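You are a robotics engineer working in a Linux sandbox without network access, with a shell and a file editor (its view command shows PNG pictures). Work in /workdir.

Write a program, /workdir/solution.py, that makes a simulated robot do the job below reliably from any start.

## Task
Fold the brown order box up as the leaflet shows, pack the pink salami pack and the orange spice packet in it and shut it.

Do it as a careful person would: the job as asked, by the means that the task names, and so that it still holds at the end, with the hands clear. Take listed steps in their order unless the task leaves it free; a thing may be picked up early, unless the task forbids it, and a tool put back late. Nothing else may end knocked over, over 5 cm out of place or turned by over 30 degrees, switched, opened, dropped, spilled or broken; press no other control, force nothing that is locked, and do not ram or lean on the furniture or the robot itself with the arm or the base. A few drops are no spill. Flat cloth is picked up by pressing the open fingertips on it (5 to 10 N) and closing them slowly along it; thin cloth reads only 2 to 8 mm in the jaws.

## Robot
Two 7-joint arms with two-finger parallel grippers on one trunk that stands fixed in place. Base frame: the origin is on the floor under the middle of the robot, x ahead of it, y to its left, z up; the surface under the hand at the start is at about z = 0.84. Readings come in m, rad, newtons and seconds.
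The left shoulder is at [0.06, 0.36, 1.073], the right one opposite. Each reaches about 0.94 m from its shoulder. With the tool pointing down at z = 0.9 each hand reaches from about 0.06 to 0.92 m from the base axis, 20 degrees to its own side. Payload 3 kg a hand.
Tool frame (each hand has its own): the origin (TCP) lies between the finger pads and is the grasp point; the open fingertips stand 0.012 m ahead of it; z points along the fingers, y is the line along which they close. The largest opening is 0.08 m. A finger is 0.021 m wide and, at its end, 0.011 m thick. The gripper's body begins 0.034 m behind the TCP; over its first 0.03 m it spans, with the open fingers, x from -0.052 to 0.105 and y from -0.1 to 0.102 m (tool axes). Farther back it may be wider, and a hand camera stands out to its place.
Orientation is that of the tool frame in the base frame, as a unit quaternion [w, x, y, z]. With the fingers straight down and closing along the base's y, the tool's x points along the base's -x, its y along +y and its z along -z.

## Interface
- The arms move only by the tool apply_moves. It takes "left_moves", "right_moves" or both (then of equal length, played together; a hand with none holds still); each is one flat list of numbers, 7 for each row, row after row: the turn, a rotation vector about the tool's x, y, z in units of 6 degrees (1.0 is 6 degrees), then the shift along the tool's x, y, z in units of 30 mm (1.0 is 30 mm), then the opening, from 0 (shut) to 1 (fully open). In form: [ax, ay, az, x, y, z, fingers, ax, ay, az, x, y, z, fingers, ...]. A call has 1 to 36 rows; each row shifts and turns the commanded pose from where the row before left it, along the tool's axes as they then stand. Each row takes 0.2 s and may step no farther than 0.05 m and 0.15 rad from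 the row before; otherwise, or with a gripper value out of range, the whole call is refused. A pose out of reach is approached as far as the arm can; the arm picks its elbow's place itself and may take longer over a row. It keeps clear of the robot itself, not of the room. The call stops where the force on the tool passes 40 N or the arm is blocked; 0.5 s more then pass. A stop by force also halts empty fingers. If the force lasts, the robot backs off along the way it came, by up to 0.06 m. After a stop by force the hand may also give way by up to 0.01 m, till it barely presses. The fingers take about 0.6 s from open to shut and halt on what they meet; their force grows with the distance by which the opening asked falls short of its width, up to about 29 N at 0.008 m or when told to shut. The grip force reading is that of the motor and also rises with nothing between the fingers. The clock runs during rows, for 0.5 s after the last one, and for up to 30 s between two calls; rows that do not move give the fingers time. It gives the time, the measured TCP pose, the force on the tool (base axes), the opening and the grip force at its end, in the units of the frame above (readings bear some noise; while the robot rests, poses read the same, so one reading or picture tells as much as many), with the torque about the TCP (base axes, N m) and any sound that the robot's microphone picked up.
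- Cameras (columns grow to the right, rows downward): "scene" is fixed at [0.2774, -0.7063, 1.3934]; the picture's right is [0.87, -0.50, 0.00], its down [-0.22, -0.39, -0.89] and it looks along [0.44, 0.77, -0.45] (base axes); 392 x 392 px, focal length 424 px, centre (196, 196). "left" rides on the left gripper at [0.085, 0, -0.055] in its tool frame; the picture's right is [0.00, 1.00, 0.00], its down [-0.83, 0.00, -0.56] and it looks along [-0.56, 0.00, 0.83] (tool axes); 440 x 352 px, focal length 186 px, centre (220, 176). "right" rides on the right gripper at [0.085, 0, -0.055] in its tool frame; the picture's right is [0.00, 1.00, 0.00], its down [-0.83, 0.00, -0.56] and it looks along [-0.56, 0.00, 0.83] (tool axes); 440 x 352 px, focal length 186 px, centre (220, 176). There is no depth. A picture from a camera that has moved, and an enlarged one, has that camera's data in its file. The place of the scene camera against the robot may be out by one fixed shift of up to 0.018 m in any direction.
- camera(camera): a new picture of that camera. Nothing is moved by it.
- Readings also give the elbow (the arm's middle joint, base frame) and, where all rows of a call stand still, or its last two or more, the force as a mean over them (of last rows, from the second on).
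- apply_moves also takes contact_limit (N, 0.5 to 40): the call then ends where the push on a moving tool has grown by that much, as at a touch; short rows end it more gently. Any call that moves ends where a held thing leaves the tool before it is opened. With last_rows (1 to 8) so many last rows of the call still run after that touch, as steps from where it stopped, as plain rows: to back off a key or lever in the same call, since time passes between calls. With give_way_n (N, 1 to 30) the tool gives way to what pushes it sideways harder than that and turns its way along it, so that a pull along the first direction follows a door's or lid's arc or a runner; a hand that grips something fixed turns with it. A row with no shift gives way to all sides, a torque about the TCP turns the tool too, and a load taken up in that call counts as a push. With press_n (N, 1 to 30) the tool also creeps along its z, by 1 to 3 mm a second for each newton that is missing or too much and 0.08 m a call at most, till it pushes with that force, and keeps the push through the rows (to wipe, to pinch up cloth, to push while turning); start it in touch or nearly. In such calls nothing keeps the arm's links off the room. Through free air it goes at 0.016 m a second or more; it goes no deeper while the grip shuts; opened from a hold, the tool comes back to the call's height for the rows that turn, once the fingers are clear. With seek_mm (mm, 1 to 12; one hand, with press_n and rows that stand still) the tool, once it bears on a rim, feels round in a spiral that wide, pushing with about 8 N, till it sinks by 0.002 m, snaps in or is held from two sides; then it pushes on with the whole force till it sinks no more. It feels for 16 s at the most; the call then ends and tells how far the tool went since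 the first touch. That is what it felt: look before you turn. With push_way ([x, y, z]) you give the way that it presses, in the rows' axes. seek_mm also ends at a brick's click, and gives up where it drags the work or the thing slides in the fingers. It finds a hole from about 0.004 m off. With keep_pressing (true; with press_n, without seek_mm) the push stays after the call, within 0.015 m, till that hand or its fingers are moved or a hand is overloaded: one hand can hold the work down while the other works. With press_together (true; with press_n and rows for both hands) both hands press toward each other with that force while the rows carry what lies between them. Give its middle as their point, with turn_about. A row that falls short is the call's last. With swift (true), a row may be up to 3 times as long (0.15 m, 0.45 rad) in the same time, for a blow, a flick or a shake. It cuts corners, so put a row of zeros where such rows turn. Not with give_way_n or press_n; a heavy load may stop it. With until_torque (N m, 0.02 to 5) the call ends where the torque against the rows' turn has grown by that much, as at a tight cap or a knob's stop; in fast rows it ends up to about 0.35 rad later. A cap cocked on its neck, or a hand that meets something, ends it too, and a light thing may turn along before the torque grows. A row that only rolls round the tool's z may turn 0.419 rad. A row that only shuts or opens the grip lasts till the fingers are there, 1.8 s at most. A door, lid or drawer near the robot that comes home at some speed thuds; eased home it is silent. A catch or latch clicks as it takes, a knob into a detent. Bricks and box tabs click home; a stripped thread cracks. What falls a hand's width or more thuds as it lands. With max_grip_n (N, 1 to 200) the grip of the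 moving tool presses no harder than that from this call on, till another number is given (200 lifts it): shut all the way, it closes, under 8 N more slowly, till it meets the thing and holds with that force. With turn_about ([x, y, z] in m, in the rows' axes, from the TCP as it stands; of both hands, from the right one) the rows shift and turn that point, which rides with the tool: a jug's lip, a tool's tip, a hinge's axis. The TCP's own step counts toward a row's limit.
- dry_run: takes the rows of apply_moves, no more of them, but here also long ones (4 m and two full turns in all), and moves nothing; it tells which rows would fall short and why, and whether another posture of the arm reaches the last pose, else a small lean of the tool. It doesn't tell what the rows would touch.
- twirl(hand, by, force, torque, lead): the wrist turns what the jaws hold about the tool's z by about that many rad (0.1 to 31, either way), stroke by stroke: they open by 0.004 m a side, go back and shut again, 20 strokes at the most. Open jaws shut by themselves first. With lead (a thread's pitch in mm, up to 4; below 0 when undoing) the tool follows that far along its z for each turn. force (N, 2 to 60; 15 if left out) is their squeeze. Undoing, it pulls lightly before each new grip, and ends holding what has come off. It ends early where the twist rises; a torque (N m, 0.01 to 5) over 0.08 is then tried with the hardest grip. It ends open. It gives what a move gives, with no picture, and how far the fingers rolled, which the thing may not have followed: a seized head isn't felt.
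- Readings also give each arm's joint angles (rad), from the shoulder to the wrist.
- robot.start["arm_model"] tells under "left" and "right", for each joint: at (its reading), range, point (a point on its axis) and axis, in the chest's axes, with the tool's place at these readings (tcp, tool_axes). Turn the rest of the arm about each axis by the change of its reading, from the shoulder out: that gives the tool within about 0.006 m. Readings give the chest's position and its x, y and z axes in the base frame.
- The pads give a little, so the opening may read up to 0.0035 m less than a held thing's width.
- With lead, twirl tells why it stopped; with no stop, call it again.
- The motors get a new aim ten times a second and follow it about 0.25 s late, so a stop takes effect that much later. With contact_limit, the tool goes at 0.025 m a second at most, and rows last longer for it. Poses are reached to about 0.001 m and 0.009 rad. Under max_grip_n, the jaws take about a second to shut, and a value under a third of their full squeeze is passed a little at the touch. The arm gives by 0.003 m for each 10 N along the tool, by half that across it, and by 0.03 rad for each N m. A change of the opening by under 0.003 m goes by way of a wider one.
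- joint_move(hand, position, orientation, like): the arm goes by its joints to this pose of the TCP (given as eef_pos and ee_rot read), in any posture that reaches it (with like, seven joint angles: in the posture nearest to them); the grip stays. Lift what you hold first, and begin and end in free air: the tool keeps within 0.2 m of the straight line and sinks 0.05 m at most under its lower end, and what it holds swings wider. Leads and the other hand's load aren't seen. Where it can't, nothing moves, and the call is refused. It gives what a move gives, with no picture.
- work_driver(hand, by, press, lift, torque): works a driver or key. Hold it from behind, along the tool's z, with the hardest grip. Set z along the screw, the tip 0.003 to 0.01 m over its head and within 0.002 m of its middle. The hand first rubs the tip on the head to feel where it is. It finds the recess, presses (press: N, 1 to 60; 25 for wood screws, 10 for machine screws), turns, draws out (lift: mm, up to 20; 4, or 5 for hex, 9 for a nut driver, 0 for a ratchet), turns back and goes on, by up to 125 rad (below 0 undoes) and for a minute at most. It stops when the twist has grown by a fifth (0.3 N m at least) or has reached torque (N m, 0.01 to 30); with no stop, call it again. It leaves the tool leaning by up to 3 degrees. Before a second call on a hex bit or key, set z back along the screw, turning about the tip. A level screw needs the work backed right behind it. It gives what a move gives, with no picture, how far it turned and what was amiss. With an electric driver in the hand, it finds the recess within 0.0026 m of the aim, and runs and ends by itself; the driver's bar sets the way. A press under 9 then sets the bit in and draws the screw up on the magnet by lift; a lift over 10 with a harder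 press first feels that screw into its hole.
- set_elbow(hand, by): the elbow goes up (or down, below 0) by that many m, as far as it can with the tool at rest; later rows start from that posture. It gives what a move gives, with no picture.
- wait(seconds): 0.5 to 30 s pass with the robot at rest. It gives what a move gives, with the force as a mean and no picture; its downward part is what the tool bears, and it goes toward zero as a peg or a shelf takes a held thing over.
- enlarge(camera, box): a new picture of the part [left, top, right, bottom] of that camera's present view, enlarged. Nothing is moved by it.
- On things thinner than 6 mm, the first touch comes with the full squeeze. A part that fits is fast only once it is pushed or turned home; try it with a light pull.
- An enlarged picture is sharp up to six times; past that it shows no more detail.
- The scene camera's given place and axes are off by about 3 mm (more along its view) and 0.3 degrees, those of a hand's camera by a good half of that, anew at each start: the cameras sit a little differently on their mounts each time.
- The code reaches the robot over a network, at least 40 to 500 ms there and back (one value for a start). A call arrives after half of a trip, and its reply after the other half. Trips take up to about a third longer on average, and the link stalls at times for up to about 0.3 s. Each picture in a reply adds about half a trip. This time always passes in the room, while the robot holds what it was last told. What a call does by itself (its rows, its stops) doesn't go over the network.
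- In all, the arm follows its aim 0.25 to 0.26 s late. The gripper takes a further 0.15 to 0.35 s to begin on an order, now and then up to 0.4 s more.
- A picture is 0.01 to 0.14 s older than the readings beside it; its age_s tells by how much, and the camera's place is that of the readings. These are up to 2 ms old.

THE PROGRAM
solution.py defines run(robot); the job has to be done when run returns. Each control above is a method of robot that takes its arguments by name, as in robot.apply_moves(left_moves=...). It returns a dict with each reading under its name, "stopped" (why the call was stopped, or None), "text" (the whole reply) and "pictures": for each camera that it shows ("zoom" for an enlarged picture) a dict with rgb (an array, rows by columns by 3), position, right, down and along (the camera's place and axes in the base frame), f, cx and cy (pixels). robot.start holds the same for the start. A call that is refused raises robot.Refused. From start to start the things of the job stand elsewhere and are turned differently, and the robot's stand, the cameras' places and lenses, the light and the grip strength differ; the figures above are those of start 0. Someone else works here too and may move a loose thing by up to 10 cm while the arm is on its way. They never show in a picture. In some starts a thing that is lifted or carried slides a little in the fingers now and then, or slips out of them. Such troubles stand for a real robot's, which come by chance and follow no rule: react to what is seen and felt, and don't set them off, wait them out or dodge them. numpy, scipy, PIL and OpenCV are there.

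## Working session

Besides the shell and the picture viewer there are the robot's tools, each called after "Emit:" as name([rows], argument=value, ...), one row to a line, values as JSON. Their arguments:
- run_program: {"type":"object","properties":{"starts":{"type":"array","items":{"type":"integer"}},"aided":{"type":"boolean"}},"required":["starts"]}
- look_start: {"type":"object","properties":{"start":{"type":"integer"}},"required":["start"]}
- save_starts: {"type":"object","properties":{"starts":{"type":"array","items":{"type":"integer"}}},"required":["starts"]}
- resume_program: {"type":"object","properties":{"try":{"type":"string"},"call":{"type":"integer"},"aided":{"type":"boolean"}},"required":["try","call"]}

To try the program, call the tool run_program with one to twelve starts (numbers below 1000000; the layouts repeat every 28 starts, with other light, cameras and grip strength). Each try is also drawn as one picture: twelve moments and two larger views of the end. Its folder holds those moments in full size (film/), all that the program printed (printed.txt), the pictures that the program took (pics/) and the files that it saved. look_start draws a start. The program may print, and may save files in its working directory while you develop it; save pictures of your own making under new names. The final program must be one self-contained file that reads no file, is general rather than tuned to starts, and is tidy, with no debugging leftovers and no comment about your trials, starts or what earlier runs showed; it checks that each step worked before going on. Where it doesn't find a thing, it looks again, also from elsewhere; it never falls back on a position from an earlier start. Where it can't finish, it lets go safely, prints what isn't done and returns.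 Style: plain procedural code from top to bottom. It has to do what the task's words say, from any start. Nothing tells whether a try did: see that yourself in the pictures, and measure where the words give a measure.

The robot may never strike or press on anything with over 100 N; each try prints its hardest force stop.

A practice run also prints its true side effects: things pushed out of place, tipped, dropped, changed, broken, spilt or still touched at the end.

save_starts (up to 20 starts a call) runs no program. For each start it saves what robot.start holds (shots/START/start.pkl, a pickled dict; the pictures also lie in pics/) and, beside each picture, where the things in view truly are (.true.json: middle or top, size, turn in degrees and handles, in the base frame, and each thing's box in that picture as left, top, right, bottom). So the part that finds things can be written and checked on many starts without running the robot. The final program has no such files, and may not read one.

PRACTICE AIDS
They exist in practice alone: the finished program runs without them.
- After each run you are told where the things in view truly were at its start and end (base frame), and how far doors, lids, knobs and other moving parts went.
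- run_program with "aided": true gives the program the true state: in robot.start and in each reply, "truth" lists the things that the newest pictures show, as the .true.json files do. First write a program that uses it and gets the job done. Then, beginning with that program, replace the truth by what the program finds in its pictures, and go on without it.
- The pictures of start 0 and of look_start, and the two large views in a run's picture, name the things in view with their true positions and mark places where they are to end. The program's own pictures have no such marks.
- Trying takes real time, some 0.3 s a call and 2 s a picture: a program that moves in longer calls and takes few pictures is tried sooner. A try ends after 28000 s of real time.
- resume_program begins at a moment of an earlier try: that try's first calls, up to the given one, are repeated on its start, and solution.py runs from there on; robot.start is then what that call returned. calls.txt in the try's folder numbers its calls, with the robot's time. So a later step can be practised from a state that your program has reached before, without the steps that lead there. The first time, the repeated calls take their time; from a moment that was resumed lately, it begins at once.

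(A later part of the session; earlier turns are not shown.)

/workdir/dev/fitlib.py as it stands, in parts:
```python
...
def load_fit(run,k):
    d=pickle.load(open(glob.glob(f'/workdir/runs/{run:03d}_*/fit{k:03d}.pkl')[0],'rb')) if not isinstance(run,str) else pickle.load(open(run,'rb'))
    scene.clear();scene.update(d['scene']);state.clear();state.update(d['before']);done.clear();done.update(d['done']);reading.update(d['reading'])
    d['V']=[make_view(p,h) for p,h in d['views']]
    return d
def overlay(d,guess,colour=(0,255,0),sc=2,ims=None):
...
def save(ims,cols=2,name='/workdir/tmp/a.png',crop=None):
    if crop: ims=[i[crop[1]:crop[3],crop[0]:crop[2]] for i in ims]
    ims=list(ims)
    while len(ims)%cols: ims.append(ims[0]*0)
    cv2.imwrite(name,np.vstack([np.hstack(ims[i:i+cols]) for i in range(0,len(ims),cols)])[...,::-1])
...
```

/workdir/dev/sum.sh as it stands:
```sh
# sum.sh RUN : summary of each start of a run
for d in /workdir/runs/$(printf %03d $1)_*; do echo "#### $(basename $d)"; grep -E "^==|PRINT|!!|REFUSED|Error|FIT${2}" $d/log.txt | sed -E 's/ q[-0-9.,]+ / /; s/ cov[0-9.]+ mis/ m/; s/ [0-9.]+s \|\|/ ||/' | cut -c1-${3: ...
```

Emit:
run_program(starts=[14,0,8,23,22], aided=true)

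```text
start 14: the program ran to its end; ended at 312 s after 287 calls; force stops 0; side effects: order front is still touched; picture: runs/061_start14/film.png
truly, at the start (base frame, m): brown order box middle [0.607, 0.181, 0.841], turned -86.0 degrees; pink salami pack middle [0.621, -0.201, 0.853], turned -22.0 degrees; brown order box inside top [0.611, 0.181, 0.843], turned -86.0 degrees; orange spice packet middle [0.662, -0.13, 0.852], turned -31.0 degrees; small steel tray middle [0.639, -0.165, 0.846], turned -26.0 degrees; brown order box right inner wall middle [0.619, -0.004, 0.841], turned to -0.0 degrees (shut 90.0, open 0.0); brown order box right wall top middle [0.617, 0.028, 0.841], turned to -0.0 degrees (shut 90.0, open 0.0); brown order box right front ear middle [0.539, 0.071, 0.841], turned to -0.0 degrees (shut 90.0, open 0.0); brown order box left front ear middle [0.525, 0.281, 0.841], turned to -0.0 degrees (shut 90.0, open 0.0); brown order box right outer wall middle [0.615, 0.062, 0.841], turned to -0.0 degrees (shut 90.0, open 0.0); brown order box left outer wall middle [0.599, 0.3, 0.841], turned to -0.0 degrees (shut 90.0, open 0.0); brown order box front wall middle [0.531, 0.176, 0.841], turned to 0.0 degrees (shut 90.0, open 0.0); brown order box left wall top middle [0.597, 0.334, 0.841], turned to -0.0 degrees (shut 90.0, open 0.0); brown order box left inner wall middle [0.595, 0.366, 0.841], turned to -0.0 degrees (shut 90.0, open 0.0); brown order box right back ear middle [0.689, 0.081, 0.841], turned to 0.0 degrees (shut 90.0, open 0.0); brown order box left back ear middle [0.676, 0.291, 0.841], turned to 0.0 degrees (shut 90.0, open 0.0)
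truly, at the end (base frame, m): brown order box middle [0.585, 0.18, 0.842], turned -92.0 degrees; pink salami pack middle [0.621, -0.201, 0.853], turned -22.0 degrees; brown order box inside top [0.589, 0.18, 0.843], turned -92.0 degrees; orange spice packet middle [0.662, -0.13, 0.852], turned -31.0 degrees; brown order box left front ear middle [0.537, 0.286, 0.87], turned to -10.7 degrees (shut 90.0, open 0.0); brown order box front wall middle [0.537, 0.182, 0.872], turned to 87.4 degrees (shut 90.0, open 0.0); brown order box left outer wall middle [0.589, 0.299, 0.842], turned to 0.4 degrees (shut 90.0, open 0.0); brown order box left wall top middle [0.59, 0.333, 0.842], turned to -0.1 degrees (shut 90.0, open 0.0); brown order box left back ear middle [0.654, 0.283, 0.864], turned to -1.1 degrees (shut 90.0, open 0.0); brown order box back wall middle [0.651, 0.178, 0.866], turned to 51.3 degrees (shut 90.0, open 0.0); brown order box left inner wall middle [0.591, 0.366, 0.842], turned to -0.0 degrees (shut 90.0, open 0.0); brown order box right front ear middle [0.554, 0.094, 0.871], turned to 85.0 degrees (shut 90.0, open 0.0); brown order box left lid wing middle [0.698, 0.275, 0.926], turned to 0.7 degrees (shut 90.0, open 0.0); brown order box lid middle [0.695, 0.176, 0.927], turned to 4.6 degrees (shut 90.0, open 0.0); brown order box right back ear middle [0.632, 0.086, 0.876], turned to 69.8 degrees (shut 90.0, open 0.0); brown order box right outer wall middle [0.581, 0.061, 0.842], turned to 0.0 degrees (shut 90.0, open 0.0)
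truly, parts that move: brown order box right inner wall turns from 90 (shut) to 0 (open) degrees: -0 at the start, -0 to -0 on the way, -0 at the end; brown order box right wall top turns from 90 (shut) to 0 (open) degrees: -0 at the start, -0 to 1.6 on the way, 1.2 at the end; brown order box right front ear turns from 90 (shut) to 0 (open) degrees: -0 at the start, -23.6 to 165.1 on the way, 85 at the end; brown order box left front ear turns from 90 (shut) to 0 (open) degrees: -0 at the start, -23.6 to -0 on the way, -10.7 at the end; brown order box right outer wall turns from 90 (shut) to 0 (open) degrees: -0 at the start, -0.2 to 0.5 on the way, 0 at the end; brown order box left outer wall turns from 90 (shut) to 0 (open) degrees: -0 at the start, -1.4 to 0.6 on the way, 0.4 at the end; brown order box front wall turns from 90 (shut) to 0 (open) degrees: 0 at the start, -0.3 to 148.5 on the way, 87.4 at the end; brown order box left wall top turns from 90 (shut) to 0 (open) degrees: -0 at the start, -0.1 to -0 on the way, -0.1 at the end
build_right_side: the ears do not stay folded in

start 0: the program ran to its end; ended at 313 s after 293 calls; force stops 0; side effects: order front is still touched; picture: runs/061_start0/film.png
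truly, at the start (base frame, m): brown order box middle [0.689, 0.246, 0.841], turned -65.0 degrees; pink salami pack middle [0.683, -0.071, 0.853], turned 98.0 degrees; brown order box inside top [0.693, 0.248, 0.843], turned -65.0 degrees; orange spice packet middle [0.601, -0.073, 0.852], turned 89.0 degrees; brown order box left front ear middle [0.577, 0.31, 0.841], turned to -0.0 degrees (shut 90.0, open 0.0); order box leaflet middle [0.859, -0.193, 0.973], turned -87.0 degrees; small steel tray middle [0.643, -0.075, 0.846], turned 94.0 degrees; brown order box front wall middle [0.62, 0.214, 0.841], turned to 0.0 degrees (shut 90.0, open 0.0); brown order box left outer wall middle [0.64, 0.354, 0.841], turned to -0.0 degrees (shut 90.0, open 0.0); brown order box left wall top middle [0.625, 0.385, 0.841], turned to -0.0 degrees (shut 90.0, open 0.0); brown order box left inner wall middle [0.612, 0.415, 0.841], turned to -0.0 degrees (shut 90.0, open 0.0); brown order box left back ear middle [0.714, 0.373, 0.841], turned to 0.0 degrees (shut 90.0, open 0.0); brown order box right front ear middle [0.665, 0.119, 0.841], turned to -0.0 degrees (shut 90.0, open 0.0); brown order box back wall middle [0.759, 0.278, 0.841], turned to -0.0 degrees (shut 90.0, open 0.0); brown order box right inner wall middle [0.767, 0.077, 0.841], turned to -0.0 degrees (shut 90.0, open 0.0); brown order box right outer wall middle [0.739, 0.138, 0.841], turned to -0.0 degrees (shut 90.0, open 0.0)
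truly, at the end (base frame, m): brown order box middle [0.581, 0.268, 0.842], turned -91.0 degrees; pink salami pack middle [0.683, -0.071, 0.853], turned 98.0 degrees; brown order box inside top [0.585, 0.267, 0.843], turned -91.0 degrees; orange spice packet middle [0.601, -0.073, 0.852], turned 89.0 degrees; brown order box left front ear middle [0.532, 0.373, 0.87], turned to -10.1 degrees (shut 90.0, open 0.0); brown order box front wall middle [0.534, 0.268, 0.872], turned to 87.8 degrees (shut 90.0, open 0.0); brown order box left outer wall middle [0.583, 0.387, 0.842], turned to 0.1 degrees (shut 90.0, open 0.0); brown order box left wall top middle [0.584, 0.42, 0.842], turned to 0.1 degrees (shut 90.0, open 0.0); brown order box left back ear middle [0.648, 0.371, 0.864], turned to -1.0 degrees (shut 90.0, open 0.0); brown order box back wall middle [0.646, 0.266, 0.866], turned to 52.4 degrees (shut 90.0, open 0.0); brown order box left inner wall middle [0.584, 0.453, 0.842], turned to -0.1 degrees (shut 90.0, open 0.0); brown order box right front ear middle [0.552, 0.181, 0.871], turned to 84.2 degrees (shut 90.0, open 0.0); brown order box left lid wing middle [0.692, 0.365, 0.926], turned to 0.8 degrees (shut 90.0, open 0.0); brown order box lid middle [0.691, 0.266, 0.927], turned to 2.6 degrees (shut 90.0, open 0.0); brown order box right back ear middle [0.629, 0.175, 0.876], turned to 70.7 degrees (shut 90.0, open 0.0); brown order box right outer wall middle [0.579, 0.149, 0.842], turned to 0.0 degrees (shut 90.0, open 0.0)
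truly, parts that move: brown order box left front ear turns from 90 (shut) to 0 (open) degrees: -0 at the start, -22.5 to -0 on the way, -10.1 at the end; brown order box front wall turns from 90 (shut) to 0 (open) degrees: 0 at the start, 0 to 148.1 on the way, 87.8 at the end; brown order box left outer wall turns from 90 (shut) to 0 (open) degrees: -0 at the start, -1.4 to 0.5 on the way, 0.1 at the end; brown order box left wall top turns from 90 (shut) to 0 (open) degrees: -0 at the start, -0.3 to 0.1 on the way, 0.1 at the end; brown order box left inner wall turns from 90 (shut) to 0 (open) degrees: -0 at the start, -0.4 to -0 on the way, -0.1 at the end; brown order box left back ear turns from 90 (shut) to 0 (open) degrees: 0 at the start, -3.1 to 0 on the way, -1 at the end; brown order box right front ear turns from 90 (shut) to 0 (open) degrees: -0 at the start, -22.6 to 160.1 on the way, 84.2 at the end; brown order box back wall turns from 90 (shut) to 0 (open) degrees: -0 at the start, -0 to 138 on the way, 52.4 at the end
build_right_side: the ears do not stay folded in

start 8: the program ran to its end; ended at 203 s after 146 calls; force stops 1, the hardest at 40 N; side effects: none; picture: runs/061_start8/film.png
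truly, at the start (base frame, m): brown order box middle [0.749, 0.277, 0.841], turned 37.0 degrees; pink salami pack middle [0.674, -0.105, 0.853], turned 50.0 degrees; brown order box inside top [0.747, 0.28, 0.843], turned 37.0 degrees; orange spice packet middle [0.618, -0.045, 0.852], turned 41.0 degrees; brown order box left lid wing middle [0.578, 0.338, 0.841], turned to 0.0 degrees (shut 90.0, open 0.0); brown order box tuck flap middle [0.614, 0.456, 0.841], turned to -0.0 degrees (shut 90.0, open 0.0); brown order box lid middle [0.657, 0.398, 0.841], turned to -0.0 degrees (shut 90.0, open 0.0); brown order box left back ear middle [0.62, 0.274, 0.841], turned to 0.0 degrees (shut 90.0, open 0.0); small steel tray middle [0.645, -0.077, 0.846], turned 46.0 degrees; order box leaflet middle [0.877, -0.065, 0.973], turned -90.0 degrees; brown order box back wall middle [0.703, 0.338, 0.841], turned to -0.0 degrees (shut 90.0, open 0.0); brown order box left outer wall middle [0.654, 0.205, 0.841], turned to -0.0 degrees (shut 90.0, open 0.0); brown order box left wall top middle [0.627, 0.185, 0.841], turned to -0.0 degrees (shut 90.0, open 0.0); brown order box right lid wing middle [0.737, 0.457, 0.841], turned to 0.0 degrees (shut 90.0, open 0.0); brown order box left inner wall middle [0.6, 0.165, 0.841], turned to -0.0 degrees (shut 90.0, open 0.0); brown order box right back ear middle [0.787, 0.4, 0.841], turned to 0.0 degrees (shut 90.0, open 0.0)
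truly, at the end (base frame, m): brown order box middle [0.549, 0.255, 0.842], turned -26.0 degrees; pink salami pack middle [0.674, -0.105, 0.853], turned 50.0 degrees; brown order box inside top [0.55, 0.259, 0.843], turned -26.0 degrees; orange spice packet middle [0.618, -0.045, 0.852], turned 41.0 degrees; brown order box left lid wing middle [0.528, 0.435, 0.842], turned to 0.0 degrees (shut 90.0, open 0.0); brown order box tuck flap middle [0.648, 0.456, 0.842], turned to -0.0 degrees (shut 90.0, open 0.0); brown order box lid middle [0.616, 0.391, 0.842], turned to 0.0 degrees (shut 90.0, open 0.0); brown order box left back ear middle [0.488, 0.369, 0.842], turned to 0.0 degrees (shut 90.0, open 0.0); brown order box back wall middle [0.583, 0.324, 0.842], turned to -0.0 degrees (shut 90.0, open 0.0); brown order box right lid wing middle [0.705, 0.347, 0.842], turned to 0.0 degrees (shut 90.0, open 0.0); brown order box left outer wall middle [0.442, 0.308, 0.841], turned to -0.7 degrees (shut 90.0, open 0.0); brown order box left wall top middle [0.412, 0.323, 0.841], turned to -1.2 degrees (shut 90.0, open 0.0); brown order box left inner wall middle [0.382, 0.338, 0.839], turned to -1.3 degrees (shut 90.0, open 0.0); brown order box right back ear middle [0.676, 0.276, 0.842], turned to 0.1 degrees (shut 90.0, open 0.0); brown order box left front ear middle [0.421, 0.234, 0.842], turned to 0.0 degrees (shut 90.0, open 0.0); brown order box right outer wall middle [0.655, 0.202, 0.842], turned to 0.0 degrees (shut 90.0, open 0.0)
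truly, parts that move: brown order box left lid wing turns from 90 (shut) to 0 (open) degrees: 0 at the start, 0 to 0 on the way, 0 at the end; brown order box tuck flap turns from 90 (shut) to 0 (open) degrees: -0 at the start, -0 to -0 on the way, -0 at the end; brown order box lid turns from 90 (shut) to 0 (open) degrees: -0 at the start, -0 to -0 on the way, 0 at the end; brown order box left back ear turns from 90 (shut) to 0 (open) degrees: 0 at the start, 0 to 0 on the way, 0 at the end; brown order box back wall turns from 90 (shut) to 0 (open) degrees: -0 at the start, -0 to 0.2 on the way, -0 at the end; brown order box left outer wall turns from 90 (shut) to 0 (open) degrees: -0 at the start, -0.7 to 0.3 on the way, -0.7 at the end; brown order box left wall top turns from 90 (shut) to 0 (open) degrees: -0 at the start, -1.3 to -0 on the way, -1.2 at the end; brown order box right lid wing turns from 90 (shut) to 0 (open) degrees: 0 at the start, 0 to 0.1 on the way, 0 at the end
lay_blank_ready: the left hand was stopped: stopped in row 2 (left hand): the force on the tool passed its limit at 40 N (the readings are from after the stop); the commanded pose is now the measured one

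start 23: the program ran to its end; ended at 105 s after 83 calls; force stops 1, the hardest at 40 N; side effects: none; picture: runs/061_start23/film.png
truly, at the start (base frame, m): brown order box middle [0.713, 0.236, 0.841], turned -64.0 degrees; pink salami pack middle [0.757, -0.214, 0.853], turned -177.0 degrees; brown order box inside top [0.717, 0.238, 0.843], turned -64.0 degrees; orange spice packet middle [0.751, -0.296, 0.852], turned 174.0 degrees; brown order box left front ear middle [0.6, 0.297, 0.841], turned to -0.0 degrees (shut 90.0, open 0.0); brown order box front wall middle [0.645, 0.202, 0.841], turned to 0.0 degrees (shut 90.0, open 0.0); brown order box left outer wall middle [0.661, 0.343, 0.841], turned to -0.0 degrees (shut 90.0, open 0.0); brown order box left wall top middle [0.646, 0.373, 0.841], turned to -0.0 degrees (shut 90.0, open 0.0); brown order box left inner wall middle [0.632, 0.403, 0.841], turned to -0.0 degrees (shut 90.0, open 0.0); brown order box right front ear middle [0.692, 0.109, 0.841], turned to -0.0 degrees (shut 90.0, open 0.0); brown order box left back ear middle [0.735, 0.364, 0.841], turned to 0.0 degrees (shut 90.0, open 0.0); small steel tray middle [0.757, -0.254, 0.846], turned 179.0 degrees; brown order box back wall middle [0.783, 0.27, 0.841], turned to -0.0 degrees (shut 90.0, open 0.0); brown order box right outer wall middle [0.766, 0.129, 0.841], turned to -0.0 degrees (shut 90.0, open 0.0); brown order box right wall top middle [0.78, 0.099, 0.841], turned to -0.0 degrees (shut 90.0, open 0.0)
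truly, at the end (base frame, m): brown order box middle [0.668, 0.073, 0.842], turned -43.0 degrees; pink salami pack middle [0.757, -0.214, 0.853], turned -177.0 degrees; brown order box inside top [0.671, 0.076, 0.843], turned -43.0 degrees; orange spice packet middle [0.751, -0.296, 0.852], turned 174.0 degrees; brown order box left lid wing middle [0.699, 0.252, 0.842], turned to 0.0 degrees (shut 90.0, open 0.0); brown order box tuck flap middle [0.82, 0.238, 0.842], turned to 0.0 degrees (shut 90.0, open 0.0); brown order box lid middle [0.772, 0.185, 0.842], turned to -0.0 degrees (shut 90.0, open 0.0); brown order box left back ear middle [0.642, 0.2, 0.842], turned to 0.0 degrees (shut 90.0, open 0.0); brown order box back wall middle [0.721, 0.13, 0.842], turned to -0.0 degrees (shut 90.0, open 0.0); brown order box right lid wing middle [0.844, 0.117, 0.842], turned to 0.0 degrees (shut 90.0, open 0.0); brown order box left outer wall middle [0.581, 0.154, 0.841], turned to -0.1 degrees (shut 90.0, open 0.0); brown order box left wall top middle [0.556, 0.177, 0.841], turned to 0.0 degrees (shut 90.0, open 0.0); brown order box left inner wall middle [0.532, 0.199, 0.841], turned to 0.0 degrees (shut 90.0, open 0.0); brown order box right back ear middle [0.796, 0.057, 0.842], turned to 0.0 degrees (shut 90.0, open 0.0); brown order box left front ear middle [0.54, 0.089, 0.842], turned to 0.0 degrees (shut 90.0, open 0.0); brown order box right outer wall middle [0.755, -0.008, 0.842], turned to 0.0 degrees (shut 90.0, open 0.0)
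truly, parts that move: brown order box left front ear turns from 90 (shut) to 0 (open) degrees: -0 at the start, -0 to -0 on the way, 0 at the end; brown order box front wall turns from 90 (shut) to 0 (open) degrees: 0 at the start, 0 to 0 on the way, 0 at the end; brown order box left outer wall turns from 90 (shut) to 0 (open) degrees: -0 at the start, -0.2 to -0 on the way, -0.1 at the end; brown order box left wall top turns from 90 (shut) to 0 (open) degrees: -0 at the start, -0 to -0 on the way, 0 at the end; brown order box left inner wall turns from 90 (shut) to 0 (open) degrees: -0 at the start, -0 to -0 on the way, 0 at the end; brown order box right front ear turns from 90 (shut) to 0 (open) degrees: -0 at the start, -0 to -0 on the way, 0 at the end; brown order box left back ear turns from 90 (shut) to 0 (open) degrees: 0 at the start, 0 to 0 on the way, 0 at the end; brown order box back wall turns from 90 (shut) to 0 (open) degrees: -0 at the start, -0 to -0 on the way, -0 at the end
lay_blank_ready: the left hand was stopped: stopped in row 6 (left hand): the force on the tool passed its limit at 40 N (the readings are from after the stop); the commanded pose is now the measured one

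start 22: the program ran to its end; ended at 97 s after 64 calls; force stops 1, the hardest at 40 N; side effects: none; picture: runs/061_start22/film.png
truly, at the start (base frame, m): brown order box middle [0.664, 0.378, 0.841], turned -57.0 degrees; pink salami pack middle [0.636, 0.019, 0.853], turned -169.0 degrees; brown order box inside top [0.668, 0.381, 0.843], turned -57.0 degrees; orange spice packet middle [0.641, -0.063, 0.852], turned -178.0 degrees; small steel tray middle [0.641, -0.02, 0.846], turned -173.0 degrees; order box leaflet middle [0.863, -0.054, 0.973], turned -93.0 degrees; brown order box left front ear middle [0.544, 0.425, 0.841], turned to -0.0 degrees (shut 90.0, open 0.0); brown order box front wall middle [0.6, 0.337, 0.841], turned to 0.0 degrees (shut 90.0, open 0.0); brown order box left outer wall middle [0.599, 0.478, 0.841], turned to -0.0 degrees (shut 90.0, open 0.0); brown order box left wall top middle [0.581, 0.507, 0.841], turned to -0.0 degrees (shut 90.0, open 0.0); brown order box left inner wall middle [0.563, 0.534, 0.841], turned to -0.0 degrees (shut 90.0, open 0.0); brown order box right front ear middle [0.659, 0.249, 0.841], turned to -0.0 degrees (shut 90.0, open 0.0); brown order box right inner wall middle [0.766, 0.223, 0.841], turned to -0.0 degrees (shut 90.0, open 0.0); brown order box left back ear middle [0.67, 0.508, 0.841], turned to 0.0 degrees (shut 90.0, open 0.0); brown order box right wall top middle [0.748, 0.25, 0.841], turned to -0.0 degrees (shut 90.0, open 0.0); brown order box right outer wall middle [0.729, 0.279, 0.841], turned to -0.0 degrees (shut 90.0, open 0.0)
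truly, at the end (base frame, m): brown order box middle [0.646, 0.419, 0.842], turned -68.0 degrees; pink salami pack middle [0.636, 0.019, 0.853], turned -169.0 degrees; brown order box inside top [0.65, 0.42, 0.843], turned -68.0 degrees; orange spice packet middle [0.641, -0.063, 0.852], turned -178.0 degrees; brown order box left lid wing middle [0.751, 0.567, 0.842], turned to 0.0 degrees (shut 90.0, open 0.0); brown order box tuck flap middle [0.855, 0.501, 0.842], turned to -0.0 degrees (shut 90.0, open 0.0); brown order box lid middle [0.788, 0.475, 0.842], turned to 0.0 degrees (shut 90.0, open 0.0); brown order box left back ear middle [0.678, 0.544, 0.842], turned to 0.0 degrees (shut 90.0, open 0.0); brown order box back wall middle [0.718, 0.447, 0.842], turned to -0.0 degrees (shut 90.0, open 0.0); brown order box left outer wall middle [0.603, 0.53, 0.842], turned to -0.0 degrees (shut 90.0, open 0.0); brown order box left wall top middle [0.59, 0.561, 0.842], turned to 0.0 degrees (shut 90.0, open 0.0); brown order box right lid wing middle [0.824, 0.383, 0.842], turned to 0.0 degrees (shut 90.0, open 0.0); brown order box left inner wall middle [0.578, 0.592, 0.842], turned to 0.0 degrees (shut 90.0, open 0.0); sponge middle [0.91, 0.83, 0.856]; brown order box right back ear middle [0.755, 0.349, 0.842], turned to 0.0 degrees (shut 90.0, open 0.0); brown order box left front ear middle [0.538, 0.489, 0.842], turned to 0.0 degrees (shut 90.0, open 0.0)
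truly, parts that move: brown order box left front ear turns from 90 (shut) to 0 (open) degrees: -0 at the start, -0 to -0 on the way, 0 at the end; brown order box front wall turns from 90 (shut) to 0 (open) degrees: 0 at the start, 0 to 0 on the way, -0 at the end; brown order box left outer wall turns from 90 (shut) to 0 (open) degrees: -0 at the start, -0 to -0 on the way, -0 at the end; brown order box left wall top turns from 90 (shut) to 0 (open) degrees: -0 at the start, -0 to -0 on the way, 0 at the end; brown order box left inner wall turns from 90 (shut) to 0 (open) degrees: -0 at the start, -0 to -0 on the way, 0 at the end; brown order box right front ear turns from 90 (shut) to 0 (open) degrees: -0 at the start, -0 to -0 on the way, -0 at the end; brown order box right inner wall turns from 90 (shut) to 0 (open) degrees: -0 at the start, -0 to -0 on the way, -0 at the end; brown order box left back ear turns from 90 (shut) to 0 (open) degrees: 0 at the start, 0 to 0 on the way, 0 at the end
lay_blank_ready: the left hand was stopped: stopped in row 1 (left hand): the force on the tool passed its limit at 40 N (the readings are from after the stop); the commanded pose is now the measured one
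```

```bash
cd /workdir; sh dev/sum.sh 61 X
```

```text
#### 061_start0
== survey call 0 t=0 real 0s
== lay_blank_ready call 44 t=49.0 real 69s
== calibrate call 100 t=107.7 real 166s
== raise_back_wall call 124 t=133.9 real 204s
== fold_front_wall call 197 t=209.2 real 351s
== build_right_side call 255 t=273.6 real 492s
PRINT build_right_side: the ears do not stay folded in
== end call 293 t=312.4 real 601s
#### 061_start14
== survey call 0 t=0 real 0s
== lay_blank_ready call 44 t=46.3 real 68s
== calibrate call 94 t=108.4 real 168s
== raise_back_wall call 118 t=135.0 real 204s
== fold_front_wall call 191 t=211.6 real 358s
== build_right_side call 249 t=274.8 real 504s
PRINT build_right_side: the ears do not stay folded in
== end call 287 t=312.0 real 608s
#### 061_start22
== survey call 0 t=0 real 0s
== lay_blank_ready call 44 t=64.5 real 79s
 63 push_blank:731 L -113,206,0.2 F-1,-0,0 w13.0 |  | box -0,-3,1 !! ['stopped in row 1 (left hand): the force on the tool passed its limit at 40 N (the readings are from after the stop); the commande
PRINT lay_blank_ready: the left hand was stopped: stopped in row 1 (left hand): the force on the tool passed its limit at 40 N (the readings are from after the stop); the commanded pose is now the mea
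== end call 64 t=96.2 real 125s
#### 061_start23
== survey call 0 t=0 real 0s
== lay_blank_ready call 47 t=59.8 real 77s
 82 push_blank:732 L -43,226,0.3 F-0,-0,-0 w0.0 |  | box 13,2,-9 !! ['stopped in row 6 (left hand): the force on the tool passed its limit at 40 N (the readings are from after the stop); the commanded
PRINT lay_blank_ready: the left hand was stopped: stopped in row 6 (left hand): the force on the tool passed its limit at 40 N (the readings are from after the stop); the commanded pose is now the mea
== end call 83 t=104.9 real 150s
#### 061_start8
== survey call 0 t=0 real 0s
== lay_blank_ready call 44 t=59.2 real 75s
 145 push_blank:732 L -89,216,-0.1 F-0,0,1 w14.2 | LWT=-1 LIW=-1 | box 1,-1,0 !! ['stopped in row 2 (left hand): the force on the tool passed its limit at 40 N (the readings are from after the stop); 
PRINT lay_blank_ready: the left hand was stopped: stopped in row 2 (left hand): the force on the tool passed its limit at 40 N (the readings are from after the stop); the commanded pose is now the mea
== end call 146 t=202.3 real 275s
```

```bash
cd /workdir; for s in 22 23 8; do echo "## $s"; grep scene runs/061_start$s/log.txt | cut -c1-200;  tail -12 runs/061_start$s/log.txt | cut -c1-170; done; grep FIT runs/061_start8/log.txt | cut -c1-100; for s in 0 14; do tail -5 runs/061_start$s/log.txt | cut -c1-200; done
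```

```text
## 22
  scene {'height': 839.9, 'bearing': 0.8, 'salami pack': [635.1, 17.1], 'spice packet': [638.1, -63.4], 'edge': 504.3, 'tray': [636.2, -31.7], 'leaflet': [793.0, 166.7]} mount [0.0, 0.0, 0.0, 0.0, 0.0
 45 go_near:516 L -34,-3,314.7 F-1,-1,-0 w79.8 q0.1,0.1,-0.2,1.7,0.0,1.3,-0.1 |  | box -1,-3,0
 FIT2 l 669,379,-57.0  cov0.97 mis0.15 0.1s || err 3.7,0.5,-0.0 
 49 push_blank:730 L 151,-73,6.1 F1,-0,-0 w0.1 q0.3,0.6,-0.0,1.8,0.0,0.7,0.2 |  | box -2,-3,0
 51 push_blank:731 L 153,-73,1.7 F1,-0,-1 w0.1 q0.3,0.6,-0.0,1.8,0.0,0.7,0.2 |  | box -2,-3,0
 53 push_blank:731 L 152,-72,0.6 F-0,1,-1 w0.1 q0.3,0.6,-0.0,1.8,0.0,0.7,0.2 |  | box -2,-3,0
 55 push_blank:732 L 83,-101,39.5 F1,-1,-0 w0.1 q0.2,0.3,-0.1,2.1,0.0,0.7,0.2 |  | box -46,3,-11
 57 go_near:516 L -18,-8,316.3 F0,0,1 w79.9 q0.1,0.0,-0.2,1.8,0.0,1.3,-0.1 |  | box -3,-3,3
 FIT3 l 650,420,-68.6  cov0.97 mis0.14 0.2s || err 3.4,0.9,-0.6 
 61 push_blank:730 L -113,206,4.6 F0,0,1 w0.1 q-0.2,1.0,-0.2,1.0,0.2,1.1,-0.4 |  | box -0,-3,1
 63 push_blank:731 L -113,206,0.2 F-1,-0,0 w13.0 q-0.2,1.0,-0.2,1.0,0.2,1.1,-0.4 |  | box -0,-3,1 !! ['stopped in row 1 (left hand): the force on the tool passed its limi
PRINT lay_blank_ready: the left hand was stopped: stopped in row 1 (left hand): the force on the tool passed its limit at 40 N (the readings are from after the stop); the
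== end call 64 t=96.2 real 125s
## 23
  scene {'height': 839.9, 'bearing': -0.2, 'salami pack': [750.8, -215.3], 'spice packet': [749.1, -294.3], 'edge': 603.2, 'tray': [750.9, -251.8], 'leaflet': [861.2, -53.3]} mount [0.0, 0.0, 0.0, 0.0
 64 push_blank:730 L -119,201,5.4 F-1,-0,0 w0.0 q0.0,0.7,-0.0,1.7,0.0,0.8,-0.0 |  | box -0,3,1
 66 push_blank:731 L -119,202,0.9 F-0,1,1 w0.0 q0.0,0.7,-0.0,1.7,0.0,0.8,-0.0 |  | box -0,3,1
 68 push_blank:732 L -120,106,40.6 F-0,0,-0 w0.0 q0.1,0.4,-0.0,2.0,0.0,0.7,0.1 |  | box 44,-57,14
 70 go_near:516 L -55,17,316.8 F0,-0,-1 w79.7 q0.3,0.1,0.1,1.7,-0.0,1.3,0.4 |  | box 1,-2,-2
 FIT4 l 657,79,-34.4  cov0.96 mis0.17 0.1s || err -1.5,-1.5,-0.4 
 74 push_blank:730 L -99,216,8.3 F-0,0,1 w0.0 q0.1,0.5,-0.0,1.9,0.0,0.7,0.1 |  | box 0,2,0
 76 push_blank:731 L -99,215,2.9 F1,0,-0 w0.0 q0.1,0.6,-0.0,1.9,0.0,0.7,0.1 |  | box 0,2,0
 78 push_blank:731 L -97,216,0.4 F-0,-1,-1 w0.0 q0.1,0.6,-0.0,1.9,0.0,0.7,0.1 |  | box 0,2,0
 80 push_blank:731 L -95,215,0.6 F1,1,0 w0.0 q0.1,0.6,-0.0,1.9,0.0,0.7,0.1 |  | box 0,2,0
 82 push_blank:732 L -43,226,0.3 F-0,-0,-0 w0.0 q0.1,0.7,-0.0,1.6,0.0,0.8,0.1 |  | box 13,2,-9 !! ['stopped in row 6 (left hand): the force on the tool passed its limit a
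PRINT lay_blank_ready: the left hand was stopped: stopped in row 6 (left hand): the force on the tool passed its limit at 40 N (the readings are from after the stop); the
== end call 83 t=104.9 real 150s
## 8
  scene {'height': 840.0, 'bearing': 0.4, 'salami pack': [672.4, -103.4], 'spice packet': [617.0, -43.2], 'edge': 503.7, 'tray': [644.2, -77.6], 'leaflet': [798.7, 171.8]} mount [0.0, 0.0, 0.0, 0.0, 0
 127 push_blank:730 L 37,277,4.8 F-0,-0,1 w0.1 q-0.0,0.6,-0.3,1.7,0.2,0.8,-0.4 | LWT=-1 | box 0,-1,-0
 129 push_blank:731 L 39,277,0.1 F-2,0,3 w0.1 q-0.0,0.7,-0.3,1.7,0.2,0.8,-0.4 | LWT=-1 | box 0,-1,-0
 131 push_blank:731 L 40,275,1.5 F-0,0,0 w0.1 q-0.0,0.7,-0.3,1.7,0.2,0.8,-0.4 | LWT=-1 | box 0,-1,-0
 133 push_blank:731 L 41,276,1.3 F-0,-0,0 w0.1 q-0.0,0.7,-0.3,1.7,0.2,0.8,-0.4 | LWT=-1 | box 0,-1,-0
 135 push_blank:732 L 62,226,40.9 F0,-0,-1 w0.1 q0.1,0.6,-0.3,1.8,0.2,0.8,-0.3 | LWT=-1 | box -8,-41,-5
 137 go_near:516 L -59,22,312.7 F-0,0,-0 w80.1 q0.3,-0.4,-0.1,2.2,-0.1,1.3,0.2 | LWT=-1 LIW=-1 | box -0,-1,1
 FIT9 l 549,257,-26.4  cov0.95 mis0.18 0.2s || err 0.2,1.6,-0.4 
 141 push_blank:730 L -95,215,5.8 F0,-1,-1 w0.0 q0.1,0.3,-0.4,2.3,0.2,0.5,-0.4 | LWT=-1 LIW=-1 | box 1,-1,0
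 143 push_blank:731 L -94,216,1.2 F1,0,0 w0.0 q0.1,0.3,-0.4,2.3,0.2,0.5,-0.4 | LWT=-1 LIW=-1 | box 1,-1,0
 145 push_blank:732 L -89,216,-0.1 F-0,0,1 w14.2 q0.1,0.3,-0.4,2.3,0.2,0.5,-0.4 | LWT=-1 LIW=-1 | box 1,-1,0 !! ['stopped in row 2 (left hand): the force on the tool pass
PRINT lay_blank_ready: the left hand was stopped: stopped in row 2 (left hand): the force on the tool passed its limit at 40 N (the readings are from after the stop); the
== end call 146 t=202.3 real 275s
 FIT1 l 749,279,37.1  cov0.96 mis0.18 0.1s || err -0.2,2.0,0.1 
 FIT2 l 749,278,37.1  cov0.96 mis0.18 0.1s || err 0.1,1.9,0.1 
 FIT3 l 709,331,6.2  cov0.97 mis0.15 0.2s || err -0.3,1.5,0.2 
 FIT4 l 689,324,21.9  cov0.96 mis0.15 0.2s || err 0.5,1.6,-0.1 
 FIT5 l 670,347,7.4  cov0.96 mis0.14 0.1s || err 0.1,2.1,0.4 
 FIT6 l 647,375,-19.0  cov0.77 mis0.50 0.2s || err -19.3,24.9,-23.0 
 FIT7 l 612,279,-9.2  cov0.95 mis0.19 0.4s || err 0.3,2.1,-0.2 
 FIT8 l 571,290,-20.6  cov0.96 mis0.16 0.1s || err 0.1,1.6,0.4 
 FIT9 l 549,257,-26.4  cov0.95 mis0.18 0.2s || err 0.2,1.6,-0.4 
 288 fold_front_ear:957 R 168,-22,70.8 F0,-0,0 w48.5 q0.4,0.6,0.4,1.7,-0.3,0.9,0.9 | FW=88 BW=52 LFE=-10 LBE=-1 RFE=84 RBE=71 RWT=1 | box -1,-1,-1
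 290 go_near:516 R 176,19,348.0 F-1,0,0 w79.8 q-0.0,0.4,0.9,1.4,-0.1,1.2,-0.8 | FW=88 BW=52 L=3 LFE=-10 LBE=-1 RFE=84 RBE=71 | box -1,-1,-1
 FIT13 r 583,268,-90.8 FW=87 BW=53 L=3 TF=1 LFE=-8 RFE=87 RBE=47 cov0.93 mis0.12 1.3s || err 1.6,0.9,0.2 LFE+3 RFE+3 RBE-24
PRINT build_right_side: the ears do not stay folded in
== end call 293 t=312.4 real 601s
 282 fold_front_ear:957 R 169,-22,70.3 F0,-1,-0 w48.6 q0.6,0.4,0.1,1.9,-0.0,0.8,0.7 | FW=88 BW=51 LFE=-11 LBE=-1 RFE=85 RBE=70 RWT=1 | box -0,1,-1
 284 go_near:516 R 177,20,348.3 F0,-1,0 w80.0 q0.3,0.2,0.2,1.6,0.3,1.2,-1.1 | FW=87 BW=51 L=5 LFE=-11 LBE=-1 RFE=85 RBE=70 | box -0,1,-1
 FIT13 r 587,180,-91.8 FW=87 BW=48 L=11 TF=-2 LFE=-10 RFE=86 RBE=49 cov0.93 mis0.19 1.3s || err 1.7,0.3,0.2 BW-3 L+6 RBE-21
PRINT build_right_side: the ears do not stay folded in
== end call 287 t=312.0 real 608s
```

```bash
cd /workdir; cat > tmp/v1.py <<'E'
exec(open('/workdir/dev/fitlib.py').read())
ims=[]
for f in ('061_start0/fit013','061_start14/fit013'):
    d=load_fit(f'/workdir/runs/{f}.pkl',0); g={**d['after'],**{k:v for k,v in d['true'].items() if k!='tilt'}}
    ims+=overlay(d,None,sc=4)
    m=cv2.resize(d['V'][0]['card']*120,None,fx=4,fy=4,interpolation=cv2.INTER_NEAREST); 
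    ims+=overlay(d,d['after'],(255,0,0),sc=4,ims=overlay(d,g,sc=4,ims=[np.dstack([m]*3)]))
save(ims,2,crop=(560,100,1100,500))
E
python3 tmp/v1.py
```

```text
(no output)
```

View /workdir/tmp/a.png

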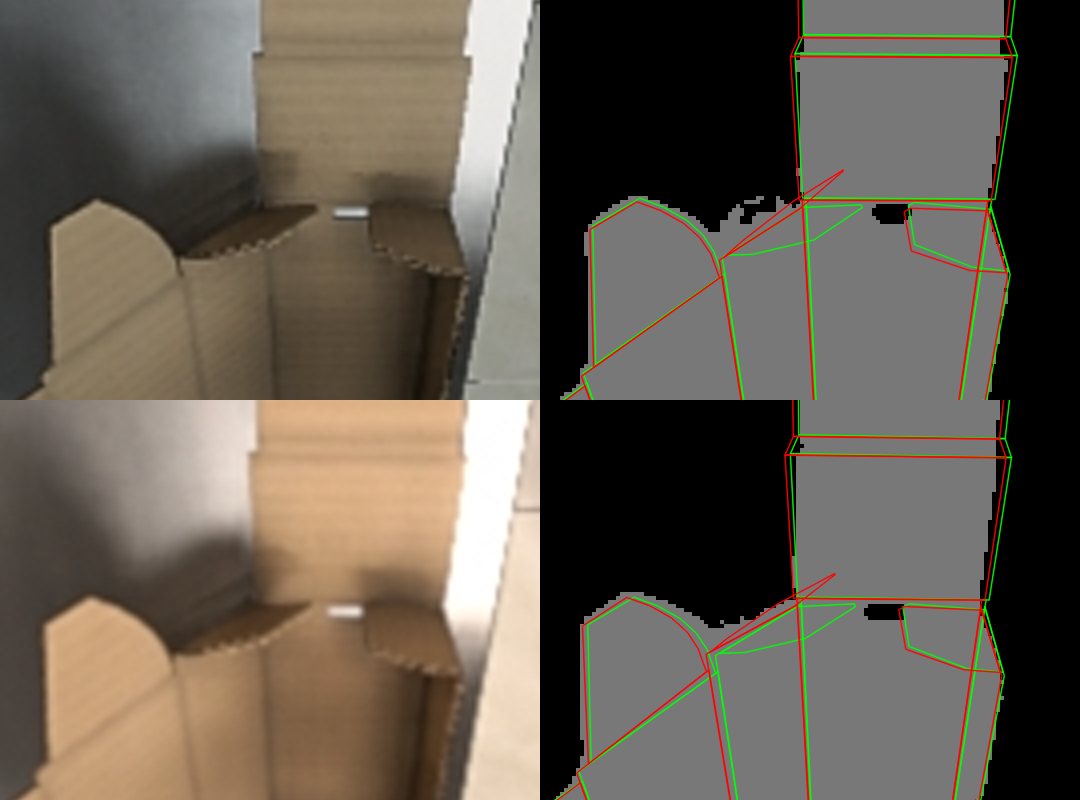

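```bash
cd /workdir; ls; ls dev; wc -l dev/p*.py
```

```text
__pycache__
dev
pics
runs
shots
solution.py
start0
tmp
arm.py
build.py
chk.py
e.py
e2.py
e_back.py
e_ear.py
e_roll.py
fitlib.py
hook.py
l.sh
last.sh
lay.py
lib0.py
mk.sh
mont.py
p1_model.py
p2_vision.py
p3_motion.py
p4_steps.py
p5_lid.py
rect.py
steps.py
sum.sh
t.py
t_fit.py
t_pack.py
t_plan.py
t_vis.py
top.py
x_barrier.py
  191 dev/p1_model.py
  192 dev/p2_vision.py
  261 dev/p3_motion.py
  491 dev/p4_steps.py
  280 dev/p5_lid.py
 1415 total
```

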